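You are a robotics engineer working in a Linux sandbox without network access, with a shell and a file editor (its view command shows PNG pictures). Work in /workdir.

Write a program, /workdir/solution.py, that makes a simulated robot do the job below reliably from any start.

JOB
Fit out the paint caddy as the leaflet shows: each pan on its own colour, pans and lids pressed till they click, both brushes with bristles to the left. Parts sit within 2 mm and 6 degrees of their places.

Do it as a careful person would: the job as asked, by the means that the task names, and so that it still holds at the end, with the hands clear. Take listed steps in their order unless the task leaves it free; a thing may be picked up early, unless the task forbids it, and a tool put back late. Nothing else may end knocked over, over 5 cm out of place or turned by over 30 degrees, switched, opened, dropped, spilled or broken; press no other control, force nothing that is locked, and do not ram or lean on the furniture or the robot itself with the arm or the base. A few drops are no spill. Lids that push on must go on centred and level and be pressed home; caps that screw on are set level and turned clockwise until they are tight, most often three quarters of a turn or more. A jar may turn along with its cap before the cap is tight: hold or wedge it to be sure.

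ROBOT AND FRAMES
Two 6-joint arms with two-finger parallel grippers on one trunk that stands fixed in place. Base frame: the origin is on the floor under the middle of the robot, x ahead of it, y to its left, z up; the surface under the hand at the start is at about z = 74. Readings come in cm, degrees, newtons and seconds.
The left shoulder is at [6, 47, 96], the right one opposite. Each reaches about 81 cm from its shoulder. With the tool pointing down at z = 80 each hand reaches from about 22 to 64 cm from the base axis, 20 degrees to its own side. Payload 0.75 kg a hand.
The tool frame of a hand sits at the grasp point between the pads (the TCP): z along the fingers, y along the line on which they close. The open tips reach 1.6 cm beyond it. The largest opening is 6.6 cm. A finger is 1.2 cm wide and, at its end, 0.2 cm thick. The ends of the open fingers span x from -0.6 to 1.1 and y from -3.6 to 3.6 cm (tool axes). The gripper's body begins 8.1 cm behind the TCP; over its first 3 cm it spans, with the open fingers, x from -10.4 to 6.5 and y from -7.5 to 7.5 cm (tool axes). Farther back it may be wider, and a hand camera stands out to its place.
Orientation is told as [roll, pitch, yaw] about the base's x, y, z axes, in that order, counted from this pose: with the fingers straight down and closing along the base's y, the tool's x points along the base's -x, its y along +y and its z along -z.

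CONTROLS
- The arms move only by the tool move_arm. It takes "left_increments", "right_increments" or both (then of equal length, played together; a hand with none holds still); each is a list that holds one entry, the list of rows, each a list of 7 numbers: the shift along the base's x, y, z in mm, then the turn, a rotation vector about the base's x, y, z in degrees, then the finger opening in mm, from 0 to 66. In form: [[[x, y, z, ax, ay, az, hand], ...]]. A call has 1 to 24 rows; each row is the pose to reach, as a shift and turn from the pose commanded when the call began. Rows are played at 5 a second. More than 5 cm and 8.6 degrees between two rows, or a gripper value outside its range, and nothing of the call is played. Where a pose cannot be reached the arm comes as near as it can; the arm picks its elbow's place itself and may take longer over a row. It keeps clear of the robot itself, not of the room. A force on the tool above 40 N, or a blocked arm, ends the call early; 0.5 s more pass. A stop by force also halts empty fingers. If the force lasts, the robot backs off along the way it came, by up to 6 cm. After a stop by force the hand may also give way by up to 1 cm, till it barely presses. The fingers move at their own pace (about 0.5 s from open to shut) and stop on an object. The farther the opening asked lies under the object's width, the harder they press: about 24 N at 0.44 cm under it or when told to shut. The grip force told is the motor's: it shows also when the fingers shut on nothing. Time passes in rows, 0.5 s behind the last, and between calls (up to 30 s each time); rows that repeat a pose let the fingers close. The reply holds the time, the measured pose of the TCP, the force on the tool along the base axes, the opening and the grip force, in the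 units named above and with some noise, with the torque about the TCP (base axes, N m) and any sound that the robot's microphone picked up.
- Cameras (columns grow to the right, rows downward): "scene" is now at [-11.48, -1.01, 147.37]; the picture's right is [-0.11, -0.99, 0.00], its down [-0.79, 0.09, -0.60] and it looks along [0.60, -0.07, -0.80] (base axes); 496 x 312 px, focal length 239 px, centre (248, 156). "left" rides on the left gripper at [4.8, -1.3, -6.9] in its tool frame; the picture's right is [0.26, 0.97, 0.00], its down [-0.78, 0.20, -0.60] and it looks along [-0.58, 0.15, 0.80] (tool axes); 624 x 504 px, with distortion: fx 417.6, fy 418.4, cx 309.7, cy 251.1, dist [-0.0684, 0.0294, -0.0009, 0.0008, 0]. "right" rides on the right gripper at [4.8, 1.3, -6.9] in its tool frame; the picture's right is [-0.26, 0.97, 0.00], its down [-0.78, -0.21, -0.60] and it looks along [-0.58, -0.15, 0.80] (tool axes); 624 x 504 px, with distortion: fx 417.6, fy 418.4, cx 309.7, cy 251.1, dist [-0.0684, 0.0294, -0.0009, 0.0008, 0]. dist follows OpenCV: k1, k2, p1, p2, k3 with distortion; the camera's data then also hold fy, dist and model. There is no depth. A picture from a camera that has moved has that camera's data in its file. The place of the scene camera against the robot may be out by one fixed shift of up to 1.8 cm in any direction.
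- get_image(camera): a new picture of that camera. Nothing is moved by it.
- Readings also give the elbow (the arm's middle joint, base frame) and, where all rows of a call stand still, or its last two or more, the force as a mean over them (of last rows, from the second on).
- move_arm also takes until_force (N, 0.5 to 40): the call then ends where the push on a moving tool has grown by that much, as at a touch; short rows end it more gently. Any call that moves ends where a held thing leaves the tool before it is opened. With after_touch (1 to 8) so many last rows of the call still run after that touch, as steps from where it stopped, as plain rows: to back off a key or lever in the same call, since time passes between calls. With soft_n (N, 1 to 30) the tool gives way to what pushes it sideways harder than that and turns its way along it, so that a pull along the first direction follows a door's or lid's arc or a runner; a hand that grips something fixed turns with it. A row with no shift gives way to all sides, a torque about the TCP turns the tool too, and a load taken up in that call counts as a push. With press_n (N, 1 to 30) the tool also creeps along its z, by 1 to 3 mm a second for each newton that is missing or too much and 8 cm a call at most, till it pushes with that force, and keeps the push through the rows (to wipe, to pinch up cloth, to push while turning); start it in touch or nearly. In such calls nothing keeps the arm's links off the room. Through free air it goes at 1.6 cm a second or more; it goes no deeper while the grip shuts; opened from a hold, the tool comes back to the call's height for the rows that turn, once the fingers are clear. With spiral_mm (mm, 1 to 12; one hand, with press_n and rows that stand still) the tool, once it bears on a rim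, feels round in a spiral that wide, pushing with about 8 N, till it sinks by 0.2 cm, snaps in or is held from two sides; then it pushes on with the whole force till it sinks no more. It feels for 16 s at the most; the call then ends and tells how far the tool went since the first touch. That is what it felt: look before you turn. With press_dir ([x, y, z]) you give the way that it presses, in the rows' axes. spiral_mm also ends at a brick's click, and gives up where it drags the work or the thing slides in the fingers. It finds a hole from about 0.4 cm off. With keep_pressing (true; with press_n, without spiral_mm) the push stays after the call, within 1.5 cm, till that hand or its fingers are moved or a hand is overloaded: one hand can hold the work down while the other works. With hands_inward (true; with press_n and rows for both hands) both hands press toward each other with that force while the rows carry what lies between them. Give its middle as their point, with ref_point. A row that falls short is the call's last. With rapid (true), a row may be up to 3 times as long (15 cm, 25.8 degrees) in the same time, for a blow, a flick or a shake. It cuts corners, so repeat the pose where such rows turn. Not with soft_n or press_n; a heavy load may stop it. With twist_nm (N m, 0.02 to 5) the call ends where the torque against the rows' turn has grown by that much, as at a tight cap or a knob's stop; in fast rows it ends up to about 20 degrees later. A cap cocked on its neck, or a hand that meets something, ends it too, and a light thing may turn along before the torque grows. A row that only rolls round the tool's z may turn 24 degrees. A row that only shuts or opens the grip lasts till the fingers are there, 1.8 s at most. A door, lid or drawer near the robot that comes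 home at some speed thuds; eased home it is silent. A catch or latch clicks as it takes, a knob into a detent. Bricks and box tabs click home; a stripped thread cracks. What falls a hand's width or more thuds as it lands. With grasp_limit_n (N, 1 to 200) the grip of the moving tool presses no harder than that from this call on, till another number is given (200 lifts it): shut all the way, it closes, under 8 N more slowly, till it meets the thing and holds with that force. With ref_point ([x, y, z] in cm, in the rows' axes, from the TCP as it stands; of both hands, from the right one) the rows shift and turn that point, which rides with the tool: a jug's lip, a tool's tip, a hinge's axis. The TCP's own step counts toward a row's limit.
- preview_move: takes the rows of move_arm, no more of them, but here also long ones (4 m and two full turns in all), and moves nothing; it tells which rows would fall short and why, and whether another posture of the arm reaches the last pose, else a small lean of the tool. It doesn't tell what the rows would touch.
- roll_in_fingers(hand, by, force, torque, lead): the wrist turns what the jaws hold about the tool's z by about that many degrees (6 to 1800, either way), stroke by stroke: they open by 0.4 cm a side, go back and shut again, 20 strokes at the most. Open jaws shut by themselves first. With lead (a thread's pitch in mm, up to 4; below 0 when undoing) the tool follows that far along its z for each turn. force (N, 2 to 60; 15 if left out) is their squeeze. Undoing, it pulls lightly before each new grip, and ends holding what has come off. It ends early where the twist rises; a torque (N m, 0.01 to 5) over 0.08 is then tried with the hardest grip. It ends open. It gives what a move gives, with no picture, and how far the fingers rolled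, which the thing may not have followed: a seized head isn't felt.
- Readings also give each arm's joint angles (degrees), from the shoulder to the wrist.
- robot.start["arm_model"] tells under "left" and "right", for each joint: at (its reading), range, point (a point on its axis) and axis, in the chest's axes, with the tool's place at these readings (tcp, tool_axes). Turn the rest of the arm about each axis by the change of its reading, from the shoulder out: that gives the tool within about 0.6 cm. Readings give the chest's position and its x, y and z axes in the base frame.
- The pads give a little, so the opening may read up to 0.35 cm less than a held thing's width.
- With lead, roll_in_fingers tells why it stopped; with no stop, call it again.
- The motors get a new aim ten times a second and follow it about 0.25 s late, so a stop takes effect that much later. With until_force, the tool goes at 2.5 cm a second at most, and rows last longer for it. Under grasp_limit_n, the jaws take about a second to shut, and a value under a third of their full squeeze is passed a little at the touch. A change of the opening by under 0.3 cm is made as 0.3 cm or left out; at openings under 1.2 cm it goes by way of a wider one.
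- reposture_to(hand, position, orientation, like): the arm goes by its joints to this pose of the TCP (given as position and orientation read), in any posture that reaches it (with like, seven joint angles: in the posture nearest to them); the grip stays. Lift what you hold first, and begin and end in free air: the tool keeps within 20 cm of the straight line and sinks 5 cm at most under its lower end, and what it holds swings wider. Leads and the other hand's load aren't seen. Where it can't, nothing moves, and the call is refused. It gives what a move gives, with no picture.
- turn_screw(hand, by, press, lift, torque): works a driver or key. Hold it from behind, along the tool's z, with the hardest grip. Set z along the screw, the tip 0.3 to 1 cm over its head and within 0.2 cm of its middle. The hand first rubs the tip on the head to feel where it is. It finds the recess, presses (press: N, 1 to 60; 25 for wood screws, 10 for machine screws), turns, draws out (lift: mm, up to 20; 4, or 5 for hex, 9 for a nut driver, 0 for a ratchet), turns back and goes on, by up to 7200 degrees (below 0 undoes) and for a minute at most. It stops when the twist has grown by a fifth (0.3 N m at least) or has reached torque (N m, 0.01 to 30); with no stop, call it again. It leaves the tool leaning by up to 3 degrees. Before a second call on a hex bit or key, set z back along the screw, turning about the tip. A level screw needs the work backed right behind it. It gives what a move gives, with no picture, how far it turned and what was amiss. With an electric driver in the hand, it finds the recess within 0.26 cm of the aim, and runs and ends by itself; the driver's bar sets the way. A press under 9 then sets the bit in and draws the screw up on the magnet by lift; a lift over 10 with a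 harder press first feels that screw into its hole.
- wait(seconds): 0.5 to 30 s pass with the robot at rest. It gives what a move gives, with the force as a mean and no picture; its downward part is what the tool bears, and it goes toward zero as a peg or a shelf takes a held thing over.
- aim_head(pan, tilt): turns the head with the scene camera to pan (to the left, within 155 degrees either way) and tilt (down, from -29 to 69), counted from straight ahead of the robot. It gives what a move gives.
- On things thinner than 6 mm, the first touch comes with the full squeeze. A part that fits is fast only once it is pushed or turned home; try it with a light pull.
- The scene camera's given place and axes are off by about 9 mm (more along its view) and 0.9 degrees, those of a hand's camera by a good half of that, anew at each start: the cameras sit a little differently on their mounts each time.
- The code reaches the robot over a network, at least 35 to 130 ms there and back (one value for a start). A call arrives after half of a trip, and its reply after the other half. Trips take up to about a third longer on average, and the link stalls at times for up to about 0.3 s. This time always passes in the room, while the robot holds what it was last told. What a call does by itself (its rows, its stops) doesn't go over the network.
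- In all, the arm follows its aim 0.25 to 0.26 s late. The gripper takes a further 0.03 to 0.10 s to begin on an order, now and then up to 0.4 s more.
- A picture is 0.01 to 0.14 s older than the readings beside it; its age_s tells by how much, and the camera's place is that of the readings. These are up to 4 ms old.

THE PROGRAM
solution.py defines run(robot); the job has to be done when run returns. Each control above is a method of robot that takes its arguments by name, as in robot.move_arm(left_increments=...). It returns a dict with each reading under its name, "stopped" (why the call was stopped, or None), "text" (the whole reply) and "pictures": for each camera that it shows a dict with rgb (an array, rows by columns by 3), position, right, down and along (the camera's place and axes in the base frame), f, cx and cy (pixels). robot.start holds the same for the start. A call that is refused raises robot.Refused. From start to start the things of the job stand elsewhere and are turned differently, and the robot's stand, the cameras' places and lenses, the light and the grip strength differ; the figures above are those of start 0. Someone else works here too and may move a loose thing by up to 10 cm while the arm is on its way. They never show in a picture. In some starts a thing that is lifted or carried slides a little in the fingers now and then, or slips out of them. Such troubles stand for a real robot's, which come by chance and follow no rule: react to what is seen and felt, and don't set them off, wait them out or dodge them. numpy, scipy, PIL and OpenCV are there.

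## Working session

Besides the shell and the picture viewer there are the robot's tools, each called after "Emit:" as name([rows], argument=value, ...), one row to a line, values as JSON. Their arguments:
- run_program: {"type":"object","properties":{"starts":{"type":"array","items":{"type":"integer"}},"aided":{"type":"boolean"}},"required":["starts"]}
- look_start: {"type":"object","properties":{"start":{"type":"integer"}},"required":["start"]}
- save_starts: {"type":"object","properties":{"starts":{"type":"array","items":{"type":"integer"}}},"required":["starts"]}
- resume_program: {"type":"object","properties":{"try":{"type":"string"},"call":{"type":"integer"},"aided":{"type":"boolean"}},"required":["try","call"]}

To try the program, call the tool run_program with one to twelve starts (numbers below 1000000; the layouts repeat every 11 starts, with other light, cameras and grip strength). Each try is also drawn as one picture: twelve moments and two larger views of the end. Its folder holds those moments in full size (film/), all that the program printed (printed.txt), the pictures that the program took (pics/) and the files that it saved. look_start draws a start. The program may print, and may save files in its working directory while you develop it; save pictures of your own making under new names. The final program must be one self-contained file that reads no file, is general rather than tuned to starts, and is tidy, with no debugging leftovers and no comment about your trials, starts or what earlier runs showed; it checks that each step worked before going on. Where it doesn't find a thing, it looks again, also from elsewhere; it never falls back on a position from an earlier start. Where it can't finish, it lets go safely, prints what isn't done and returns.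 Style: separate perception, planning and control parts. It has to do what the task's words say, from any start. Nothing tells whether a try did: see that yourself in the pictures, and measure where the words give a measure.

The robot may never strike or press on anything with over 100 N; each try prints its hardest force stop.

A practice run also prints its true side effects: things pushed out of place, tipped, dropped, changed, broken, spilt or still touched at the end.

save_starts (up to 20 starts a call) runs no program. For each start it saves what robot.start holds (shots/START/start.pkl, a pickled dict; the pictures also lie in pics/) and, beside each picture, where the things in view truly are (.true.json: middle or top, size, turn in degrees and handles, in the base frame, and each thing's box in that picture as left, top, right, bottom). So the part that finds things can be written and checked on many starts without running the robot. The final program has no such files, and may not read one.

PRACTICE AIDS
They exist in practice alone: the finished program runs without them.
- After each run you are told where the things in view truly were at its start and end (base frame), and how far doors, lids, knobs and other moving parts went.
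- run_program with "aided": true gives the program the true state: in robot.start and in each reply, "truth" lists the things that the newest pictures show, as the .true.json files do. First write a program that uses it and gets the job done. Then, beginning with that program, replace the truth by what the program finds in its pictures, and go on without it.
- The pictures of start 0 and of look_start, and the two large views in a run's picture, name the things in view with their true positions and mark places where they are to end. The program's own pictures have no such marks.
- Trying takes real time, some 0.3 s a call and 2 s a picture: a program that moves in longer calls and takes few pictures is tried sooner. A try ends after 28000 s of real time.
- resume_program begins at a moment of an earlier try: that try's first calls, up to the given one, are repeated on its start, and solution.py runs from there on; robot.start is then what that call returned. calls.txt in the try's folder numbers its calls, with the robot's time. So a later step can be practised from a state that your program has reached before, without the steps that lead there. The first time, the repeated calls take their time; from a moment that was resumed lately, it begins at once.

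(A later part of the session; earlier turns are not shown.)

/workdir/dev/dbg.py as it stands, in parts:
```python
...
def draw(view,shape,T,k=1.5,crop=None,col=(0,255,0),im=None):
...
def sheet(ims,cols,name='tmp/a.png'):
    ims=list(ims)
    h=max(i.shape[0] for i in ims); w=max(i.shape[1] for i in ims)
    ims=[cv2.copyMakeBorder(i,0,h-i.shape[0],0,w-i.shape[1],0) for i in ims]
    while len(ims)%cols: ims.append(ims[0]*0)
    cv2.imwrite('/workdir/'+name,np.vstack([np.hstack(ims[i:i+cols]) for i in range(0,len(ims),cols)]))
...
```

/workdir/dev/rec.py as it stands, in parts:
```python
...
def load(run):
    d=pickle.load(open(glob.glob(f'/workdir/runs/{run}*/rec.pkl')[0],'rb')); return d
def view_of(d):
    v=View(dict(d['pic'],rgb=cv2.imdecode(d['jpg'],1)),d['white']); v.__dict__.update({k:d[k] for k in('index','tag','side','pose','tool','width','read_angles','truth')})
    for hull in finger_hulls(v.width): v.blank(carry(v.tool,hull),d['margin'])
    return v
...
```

```bash
cd /workdir; cat dev/harness.py dev/rec.py dev/dbg.py dev/ed.py; cat solution.py; ls runs dev
```

```text
"""dev only: run a Job with tracing and checkpoints"""
from rec import *
import traceback
def truths(kind):
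    return [t for t in (Rec.now.last.get('truth') or []) if kind_of(t)==kind]
def log(*a): 
    with open('trace.txt','a') as f: print(f'[{Rec.now.n}]',*a,file=f)
def checkpoint(job,name):
    r=job.robot; job.robot=None
    for h in job.hands.values(): h.arm.robot=None; h.arm._reply=h.arm.reply; h.arm.reply={k:v for k,v in h.arm.reply.items() if k!='pictures'}
    try: pickle.dump((r.n,job),open(f'ck_{name}.pkl','wb'))
    finally:
        job.robot=r
        for h in job.hands.values(): h.arm.robot=r; h.arm.reply=h.arm.__dict__.pop('_reply')
    log('CHECKPOINT',name,r.n)
def restore(robot,run,name):
    n,job=pickle.load(open(f'/workdir/runs/{run}/ck_{name}.pkl','rb')); r=Rec(robot,n); job.robot=r
    for h in job.hands.values(): h.arm.robot=r; h.arm.__dict__.pop('_reply',None)
    r.job=job; job.world.filled=[next(p for p in PLACES if p.kind==q.kind and np.allclose(p.pose[:2,3],q.pose[:2,3],atol=.5)) for q in job.world.filled]
    return r,job
def trace(cls,name,show=lambda s,a,r:''):
    f=getattr(cls,name)
    def g(s,*a,**k):
        old=Rec.now.tag; Rec.now.tag=name if name not in('watch',) else old
        try: r=f(s,*a,**k)
        except Trouble as e: log(name,'TROUBLE',e); raise
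        finally: Rec.now.tag=old
        log(name,show(s,a,r)); return r
    setattr(cls,name,g)
P=lambda p: p and f'{p.kind}({p.place[0]:.1f},{p.place[1]:.1f}) s{p.share:.2f} d{p.distance:.0f}'
CD=lambda c: f'({c[0,3]:.2f},{c[1,3]:.2f},{c[2,3]:.2f},{yaw_of(c):.1f})'
def tc(): return [(t['centre'][:2],t['yaw']) for t in truths('caddy')]
trace(Job,'survey',lambda s,a,r:f'{a[0]} {len(s.world.parts)} parts; off {[(k,s.surplus(k)) for k in {p.kind for p in PLACES} if s.surplus(k)]}')
trace(Job,'inspect',lambda s,a,r:f'{np.round(a[0][:2])} -> {[P(p) for p in r if np.linalg.norm(p.place-a[0])<4]}')
trace(Job,'close_look',lambda s,a,r:f'{P(a[1])} -> {P(r)}')
trace(Hand,'take',lambda s,a,r:f'{a[1]} w{s.width} lean {tilt_of(a[0].tool@np.diag([1,-1,-1,1])):.0f} skew {a[0].skew} off {s.held[:3,3]-a[0].held[:3,3]}')
trace(Hand,'set_down',lambda s,a,r:P(r))
trace(Hand,'sight',lambda s,a,r:f'{CD(s.world.caddy)} truth {tc()}')
trace(Hand,'drag',lambda s,a,r:f'{s.arm.side} got {CD(s.world.caddy)}')
def _watch(s,a,r):
    o=f'caddy {CD(s.world.caddy)} s{s.caddy_fit.share:.2f} n{s.caddy_fit.count}'
    if s.kind and s.kind!='brush': o+=f' held {s.held[:3,3]} {turn_of(s.held[:3,:3]@TOOL_DOWN).round(1)} s{s.part_fit.share:.2f}'
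    if s.kind and getattr(s,'place',None): o+=f' rel {gap(np.eye(4),inverse(s.mouth(s.place))@s.arm.pose@s.held)}'
    if s.kind: o+=f' T{[(t["foot_top_z"][0],t["tilt"]) for t in truths(s.kind) if np.linalg.norm(t["centre"]-s.arm.pose[:3,3])<4]}'
    return o
trace(Hand,'watch',_watch)
_play=Arm.play
def play(s,c):
    try: _play(s,c)
    finally:
        e=[x for x in extra(s.reply) if 'picture' not in x]
        if e or s.reply['stopped']: log('   TEXT',s.reply['stopped'],e)
Arm.play=play
trace(Hand,'press',lambda s,a,r:f'{a[1]} {r} F{s.arm.reply[s.arm.side+"_wrist_force"]} rel {gap(np.eye(4),inverse(s.world.caddy@a[0].pose)@s.arm.pose@s.held)}')
trace(Hand,'enter',lambda s,a,r:f'{s.kind} {a[1]} {r} sunk {s.sunk(a[0]):.2f}')

_put_in=Hand.put_in
def put_in(s,place):
    s.place=place; job=Rec.now.job; checkpoint(job,f'held{PLACES.index(place)}'); return _put_in(s,place)
Hand.put_in=put_in
trace(Hand,'sits',lambda s,a,r:f'{a[0].kind} {r} {gap(np.eye(4),s.place_fit.pose)} s{s.place_fit.share:.2f} T{[(t["centre"],t["foot_top_z"],t["tilt"],t["yaw"]) for t in truths(a[0].kind) if np.linalg.norm(t["centre"]-carry(s.world.caddy,a[0].pose[:3,3]))<4]} {tc()}')
"""dev only: logging robot wrapper, view store, checkpoints"""
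import sys,time,pickle,json,glob,os; sys.path.insert(0,'/workdir/dev')
import core
from core import *
cv2.setNumThreads(1)
np.set_printoptions(precision=2,suppress=True,linewidth=220)
def extra(o): return [x for x in o['text'].split('\n') if x and not x.startswith(('t:','left_','right_','chest','head','left joints','right joints'))]
class Rec:
    now=None
    def __init__(s,robot,first=0): s.r=robot; s.start=robot.start; s.Refused=robot.Refused; s.log=[]; s.views=[]; s.n=first; s.tag=''; s.known={}; s.last=robot.start; Rec.now=s; s.note(robot.start)
    def note(s,o):
        if 'truth' in o: s.truth=o['truth']
        for t in o.get('truth',[]): s.known[(t['name'],round(t['centre'][0]),round(t['centre'][1]))]=t
    def __getattr__(s,n):
        if n.startswith('__') or n=='truth': raise AttributeError(n)
        def f(**kw):
            t=time.time(); o=getattr(s.r,n)(**kw); s.n+=1; s.note(o); s.last=o
            s.log.append((s.n,n,kw,{k:v for k,v in o.items() if k!='pictures'},time.time()-t)); 
            if n=='get_image': s.pic=o['pictures'][kw['camera']]
            return o
        return f
    def save(s,**more): pickle.dump(dict(log=s.log,views=s.views,known=list(s.known.values()),start={k:v for k,v in s.start.items() if k!='pictures'},**more),open('rec.pkl','wb'))
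_look=Arm.look
def look(self):
    v=_look(self); r=Rec.now
    if r:
        v.index=r.n
        r.views.append(dict(index=r.n,tag=r.tag,side=self.side,pose=v.pose,tool=v.tool,width=self.width,white=self.white,read_angles=v.read_angles,margin=self.finger_margin,truth=r.last.get('truth'),
            pic={k:x for k,x in r.pic.items() if k!='rgb'},jpg=cv2.imencode('.png',r.pic['rgb'])[1]))
    return v
Arm.look=look
def load(run):
    d=pickle.load(open(glob.glob(f'/workdir/runs/{run}*/rec.pkl')[0],'rb')); return d
def view_of(d):
    v=View(dict(d['pic'],rgb=cv2.imdecode(d['jpg'],1)),d['white']); v.__dict__.update({k:d[k] for k in('index','tag','side','pose','tool','width','read_angles','truth')})
    for hull in finger_hulls(v.width): v.blank(carry(v.tool,hull),d['margin'])
    return v
def kind_of(t):
    n=t['name']
    return 'lid' if 'lid' in n else 'cup' if 'cup' in n else 'dish' if 'dish' in n else 'brush' if 'brush' in n else n.split()[0] if 'pan' in n else 'caddy' if 'caddy' in n else None
from core import *
import pickle
np.set_printoptions(precision=2,suppress=True,linewidth=220)
def draw(view,shape,T,k=1.5,crop=None,col=(0,255,0),im=None):
    if im is None:
        im=np.clip(view.rgb,0,255).astype(np.uint8).copy(); im[view.clear==0]=im[view.clear==0]//2+np.uint8([0,0,50])
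        im=cv2.resize(im,None,fx=k,fy=k,interpolation=cv2.INTER_CUBIC)[:,:,::-1].copy()
    if shape is not None:
        e=shape(carry(inverse(T),view.eye)).moved(T)
        if len(e.points):
            px,n=edge_lines(view,e); off,ok=find_edges(view,e,px,n,2); sh=view.shows(px)
            for p,o,f,s in zip(px,off,ok,sh):
                if np.abs(p).max()<5000: cv2.circle(im,tuple((((p+.5)*k-.5)*16).round().astype(int)),16,(255,255,0) if not s else col if f and abs(o)<1.2 else (0,0,255),-1,cv2.LINE_AA,4)
    return im
def sheet(ims,cols,name='tmp/a.png'):
    ims=list(ims)
    h=max(i.shape[0] for i in ims); w=max(i.shape[1] for i in ims)
    ims=[cv2.copyMakeBorder(i,0,h-i.shape[0],0,w-i.shape[1],0) for i in ims]
    while len(ims)%cols: ims.append(ims[0]*0)
    cv2.imwrite('/workdir/'+name,np.vstack([np.hstack(ims[i:i+cols]) for i in range(0,len(ims),cols)]))
def toolpose(o,side): return pose(o[side+'_position'],Rotation.from_euler('xyz',o[side+'_orientation'],degrees=True).as_matrix()@TOOL_DOWN)
def sub(path,old,new,count=1):
    path='/workdir/'+path; s=open(path).read(); assert old in s,(path,old); open(path,'w').write(s.replace(old,new,count))
def between(path,start,end,new):
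    path='/workdir/'+path; s=open(path).read(); a=s.index(start); b=len(s) if end is None else s.index(end,a); open(path,'w').write(s[:a]+new+s[b:])
import sys; sys.path.insert(0,'/workdir/dev')
from harness import *
def run(robot):
    robot=Rec(robot); job=robot.job=Job(robot); w=job.world
    try:
        job.prepare(); checkpoint(job,'home')
        for i in [0,5,11,12,13,14,15,16,17,18,19]:
            pl=PLACES[i]
            try: job.fill(pl)
            except Trouble as e:
                log('FAILED',pl.kind,e)
                if 'does not sit' in str(e): w.filled.append(pl)
            checkpoint(job,f'done{i}')
    except Exception: log(traceback.format_exc())
    finally: robot.save()
dev:
__pycache__
core.py
dbg.py
det.py
driver_parts.py
ed.py
harness.py
layouts.py
lib.py
plantest.py
rec.py
shapecal.py
vis.py
xp.py

runs:
002_start1
003_start0
004_start0
005_start0
006_start0
008_start9
009_start9
010_start9
011_start9
012_start9
013_start9
014_start9
015_start9
016_start9
017_start12
017_start13
017_start14
018_start13
018_start15
018_start16
018_start17
018_start18
018_start19
018_start20
018_start21
018_start22
018_start23
018_start25
019_start0
019_start7
020_start0
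020_start7
021_start0
021_start5
021_start7
022_start0
022_start1
022_start5
022_start7
022_start9
023_start1
```

```bash
cd /workdir && ls runs/023_start1 runs/023_start1/pics runs/022_start0 runs/022_start0/film tmp | head -150; cat runs/022_start0/trace.txt | cut -c1-260 | tail -70
```

```text
runs/022_start0:
calls.txt
ck_done0.pkl
ck_done11.pkl
ck_done12.pkl
ck_done13.pkl
ck_done14.pkl
ck_done15.pkl
ck_done16.pkl
ck_done17.pkl
ck_done18.pkl
ck_done19.pkl
ck_done5.pkl
ck_held0.pkl
ck_held11.pkl
ck_held12.pkl
ck_held13.pkl
ck_held14.pkl
ck_held15.pkl
ck_held16.pkl
ck_held17.pkl
ck_held18.pkl
ck_held19.pkl
ck_held5.pkl
ck_home.pkl
film
film.png
pics
printed.txt
rec.pkl
solution.py
trace.txt

runs/022_start0/film:
00_0s.png
01_20s.png
02_50s.png
03_78s.png
04_104s.png
05_132s.png
06_177s.png
07_225s.png
08_280s.png
09_349s.png
10_434s.png
11_511s.png

runs/023_start1:
calls.txt
film
film.png
pics
printed.txt
rec.pkl
solution.py
trace.txt

runs/023_start1/pics:
000_left.json
000_left.png
000_right.json
000_right.png
000_scene.json
000_scene.png
005_scene.json
005_scene.png
007_right.json
007_right.png
010_right.json
010_right.png
012_right.json
012_right.png

tmp:
a.png
an1.py
an10.py
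an11.py
an12.py
an13.py
an14.py
an15.py
an16.py
an17.py
an18.py
an19.py
an2.py
an20.py
an21.py
an22.py
an3.py
an4.py
an5.py
an6.py
an7.py
an8.py
an9.py
b.png
c_008_start9_left.pkl
c_008_start9_right.pkl
c_009_start9_left.pkl
calib.pkl
calib.py
clipviews.pkl
cols.npy
id.npz
leaf.py
m0.png
m1.png
mont.py
poses9.pkl
rows.pkl
s_008_start9_left.pkl
s_008_start9_right.pkl
s_009_start9_left.pkl
t.py
w1.py
w10.py
w11.py
w2.py
w3.py
w4.py
w5.py
w6.py
w7.py
w8.py
w9.py
world13.pkl
world15.pkl
world16.pkl
world17.pkl
world18.pkl
world19.pkl
world20.pkl
world21.pkl
world22.pkl
world23.pkl
world25.pkl
[181] sits dish True [ 0.05  0.01 -0.2  -0.2   0.06 -0.  ] s1.00 T[([31.1, -9.7, 76.2], [75.3, 77.1], 0, -84.0)] [([33.6, 2.4], -93.0)]
[181] CHECKPOINT done13 181
[183] close_look cup(46.8,-39.9) s0.70 d48 -> cup(46.9,-39.9) s0.96 d18
[186] take cup w3.91 lean 0 skew 0 off [0.06 0.   0.06]
[186] CHECKPOINT held14 186
[188] watch caddy (33.84,2.29,75.73,-93.7) s0.98 n214 held [ 0.27 -0.01  2.97] [ 0.4 -1.   0. ] s0.88 rel [-0.34  0.22  1.47 -0.36  3.96 -0.05] T[(77.1, 5)]
[192] press 5.0 False F[-3.5, -3.5, 4.7] rel [ 0.01 -0.04 -0.27 -0.02  0.34 -0.1 ]
[193] watch caddy (33.83,2.26,75.74,-93.7) s0.86 n205 held [ 0.28 -0.01  2.69] [ 1.3 -1.7  0. ] s0.88 rel [ 0.03 -0.05 -0.51 -1.   -0.47 -0.12] T[(75.3, 1)]
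[193] enter cup [1. 0.] True sunk 0.51
[196] watch caddy (33.84,2.25,75.72,-93.7) s0.88 n277
[196] sits cup True [ 0.02 -0.05 -0.06 -1.07  0.27 -0.  ] s0.98 T[([39.0, -4.3, 77.1], [75.3, 79.0], 2, 30.0)] [([33.6, 2.4], -93.0)]
[196] CHECKPOINT done14 196
[198] close_look cup(48.0,-25.2) s0.66 d46 -> cup(48.1,-25.2) s0.93 d19
[201] take cup w3.8 lean 0 skew 0 off [0.04 0.   0.08]
[201] CHECKPOINT held15 201
[203] watch caddy (33.87,2.30,75.71,-93.7) s0.98 n141 held [ 0.34 -0.01  3.02] [ 0.6 -0.2  0. ] s0.97 rel [-0.29  0.1   1.28 -0.56  4.66  0.32] T[(76.9, 5)]
[206] press 5.0 False F[2.3, 2.8, 4.7] rel [-0.04  0.07 -0.13  0.07  0.12  0.16]
[207] watch caddy (33.86,2.28,75.73,-93.7) s0.85 n95 held [ 0.37 -0.01  2.93] [ 0.8 -0.4  0. ] s0.90 rel [-0.05  0.05 -0.56 -0.01 -0.07  0.18] T[(75.3, 0)]
[207] enter cup [1. 0.] True sunk 0.56
[210] watch caddy (33.87,1.98,76.05,-93.7) s0.89 n357
[210] sits cup True [-0.01  0.1   0.3  -2.02 -1.69  0.05] s0.52 T[([38.6, -10.1, 77.1], [75.3, 78.9], 0, 103.0)] [([33.6, 2.4], -93.0)]
[210] CHECKPOINT done15 210
[214] inspect [ 30. -33.] -> ['lid(29.6,-32.7) s0.92 d22']
[214] close_look lid(29.6,-32.7) s1.00 d41 -> lid(29.6,-32.7) s0.92 d22
[220] take TROUBLE the fingers did not close on the lid
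[224] inspect [ 30. -33.] -> []
[224] close_look lid(29.6,-32.7) s0.92 d22 -> None
[226] close_look lid(57.0,-34.0) s0.86 d24 -> lid(56.9,-34.0) s0.98 d18
[229] take lid w4.56 lean 0 skew 0 off [-0.08  0.    0.07]
[229] CHECKPOINT held16 229
[231] watch caddy (33.84,2.22,75.75,-93.7) s0.97 n258 held [0.27 0.01 1.99] [-0.3  0.4  0. ] s0.94 rel [ 0.13 -0.02  1.88  0.31  5.62  0.16] T[]
[234]    TEXT None ['heard: snap']
[234] press 9.0 True F[3.6, 4.6, 8.4] rel [ 0.03  0.07 -0.31 -0.03  0.02  0.22]
[234] enter lid [1. 0.] True sunk 1.26
[237] watch caddy (33.84,2.28,75.71,-93.7) s0.92 n409
[237] sits lid True [ 0.02  0.05  0.13 -0.22 -0.37  0.  ] s1.00 T[] [([33.6, 2.4], -93.0)]
[237] CHECKPOINT done16 237
[253] survey right 12 parts; off []
[257] inspect [ 29. -25.] -> ['lid(29.3,-24.4) s0.86 d22']
[257] close_look lid(29.4,-24.6) s0.82 d46 -> lid(29.3,-24.4) s0.86 d22
[261] take lid w4.6 lean 0 skew 0 off [-0.03  0.   -0.03]
[261] CHECKPOINT held17 261
[263] watch caddy (33.84,2.30,75.74,-93.7) s0.96 n281 held [0.19 0.01 2.01] [-0.  -0.5 -0. ] s0.98 rel [ 0.26 -0.06  1.42  0.2   4.11 -0.17] T[]
[269]    TEXT None ['heard: snap']
[269] press 9.0 True F[5.5, 6.2, 3.0] rel [-0.04  0.02 -0.42  0.11  0.2   0.17]
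[269] enter lid [1. 0.] True sunk 1.37
[272] watch caddy (33.87,1.93,76.09,-93.7) s0.90 n455
[272] sits lid False [ 0.33  0.04 -0.34 -0.45 -0.36 -0.  ] s1.00 T[] [([33.6, 2.4], -93.0)]
[272] FAILED lid the lid does not sit in its place
[272] CHECKPOINT done17 272
[274] close_look brush(70.3,-24.4) s0.93 d49 -> brush(70.3,-24.4) s0.79 d17
[277] take brush w1.01 lean 31 skew 0.0 off [-0.06  0.    0.05]
[277] CHECKPOINT held18 277
[279] watch caddy (33.79,2.24,75.74,-93.7) s0.94 n171 rel [-0.28  0.19  1.34  0.13  0.42  0.18] T[(78.3, 91)]
[282] press 5.0 False F[-1.0, -3.1, 3.9] rel [-0.01 -0.   -0.28  0.    0.03 -0.19]
[283] watch caddy (33.85,2.26,75.71,-93.7) s0.86 n79 rel [-0.03  0.05 -1.37 -0.11  0.14 -0.21] T[(76.1, 90)]
[283] enter brush [0. 0.] True sunk 1.37
[286] watch caddy (33.80,2.26,75.74,-93.7) s0.97 n326
[286] sits brush True [-0.07 -0.05  0.16 -0.    1.06 -0.41] s0.88 T[([29.3, 8.0, 76.9], [76.1, 77.7], 90, 177.0)] [([33.6, 2.4], -93.0)]
[286] CHECKPOINT done18 286
[288] close_look brush(74.7,-24.2) s0.90 d20 -> brush(74.7,-24.2) s0.86 d17
[293] take brush w1.05 lean 45 skew 0.0 off [ 0.02  0.   -0.02]
[293] CHECKPOINT held19 293
[296] watch caddy (33.77,2.25,75.73,-93.8) s0.94 n91 rel [-0.43  0.27  0.84  0.73  0.53  0.43] T[(78.0, 90)]
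[302] press 5.0 False F[-3.1, -5.8, 7.7] rel [-0.13  0.04 -0.15  0.11  0.27 -0.21]
[303] watch caddy (33.80,2.25,75.72,-93.9) s0.93 n50 rel [-0.14  0.08 -1.24  0.19  0.32 -0.12] T[(76.1, 90), (76.1, 90)]
[303] enter brush [0. 0.] True sunk 1.24
[306] watch caddy (33.80,2.25,75.73,-93.7) s0.98 n258
[306] sits brush True [-0.14  0.02 -0.   -0.    0.38 -0.48] s0.80 T[([29.3, 8.0, 76.9], [76.1, 77.7], 90, 177.0), ([26.2, 8.0, 76.9], [76.1, 77.7], 90, 176.0)] [([33.6, 2.4], -93.0)]
[306] CHECKPOINT done19 306
```

View /workdir/start0/pics/000_scene.png

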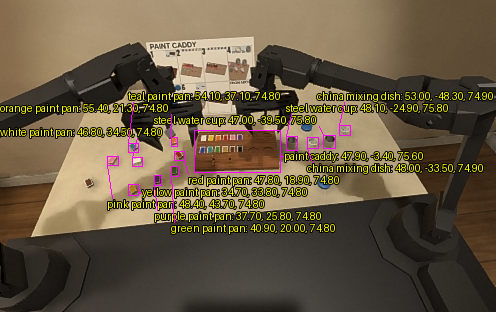

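```bash
cd /workdir && cat tmp/w11.py; cat > tmp/r1.py <<'E'
import sys; sys.path.insert(0,'/workdir/dev')
from rec import *
from dbg import *
ims=[]
for run in ['022_start0','022_start1','022_start5','022_start7','022_start9']:
    d=load(run)
    vs=[v for v in d['views'] if v['tag']=='close_look'][-2:]
    for v in vs[:1]:
        ims.append(draw(view_of(v),None,None,1.0))
    print(run,[t for t in d['known'] if 'rack' in t['name'] or 'rest' in t['name']][:2], {t['name'] for t in d['known']} if run.endswith('0') else '')
sheet(ims,3)
E
python tmp/r1.py
```

```text
import sys,re; sys.path.insert(0,'dev')
from rec import *; from dbg import *
ims=[]
for s in (0,1,5,7,9):
    run=f'022_start{s}'; d=load(run); tr=open(f'runs/{run}/trace.txt').read()
    for m in list(re.finditer(r'\[(\d+)\] close_look brush.* -> brush\(([-\d.]+),([-\d.]+)\)',tr))[:2 if s in(0,1,9) else 1]:
        vw=view_of([v for v in d['views'] if v['index']==int(m[1])][0])
        ims.append(cv2.resize(np.clip(vw.rgb,0,255).astype(np.uint8)[:,:,::-1],None,fx=.7,fy=.7,interpolation=cv2.INTER_AREA))
sheet(ims,4)
022_start0 [] {'pocket brush', 'steel water cup', 'orange paint pan', 'purple paint pan', 'china mixing dish', 'red paint pan', 'teal paint pan', 'pink paint pan', 'green paint pan', 'paint caddy', 'yellow paint pan', 'blue paint pan', 'white paint pan'}
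022_start1 [] 
022_start5 [] 
022_start7 [] 
022_start9 [] 
```

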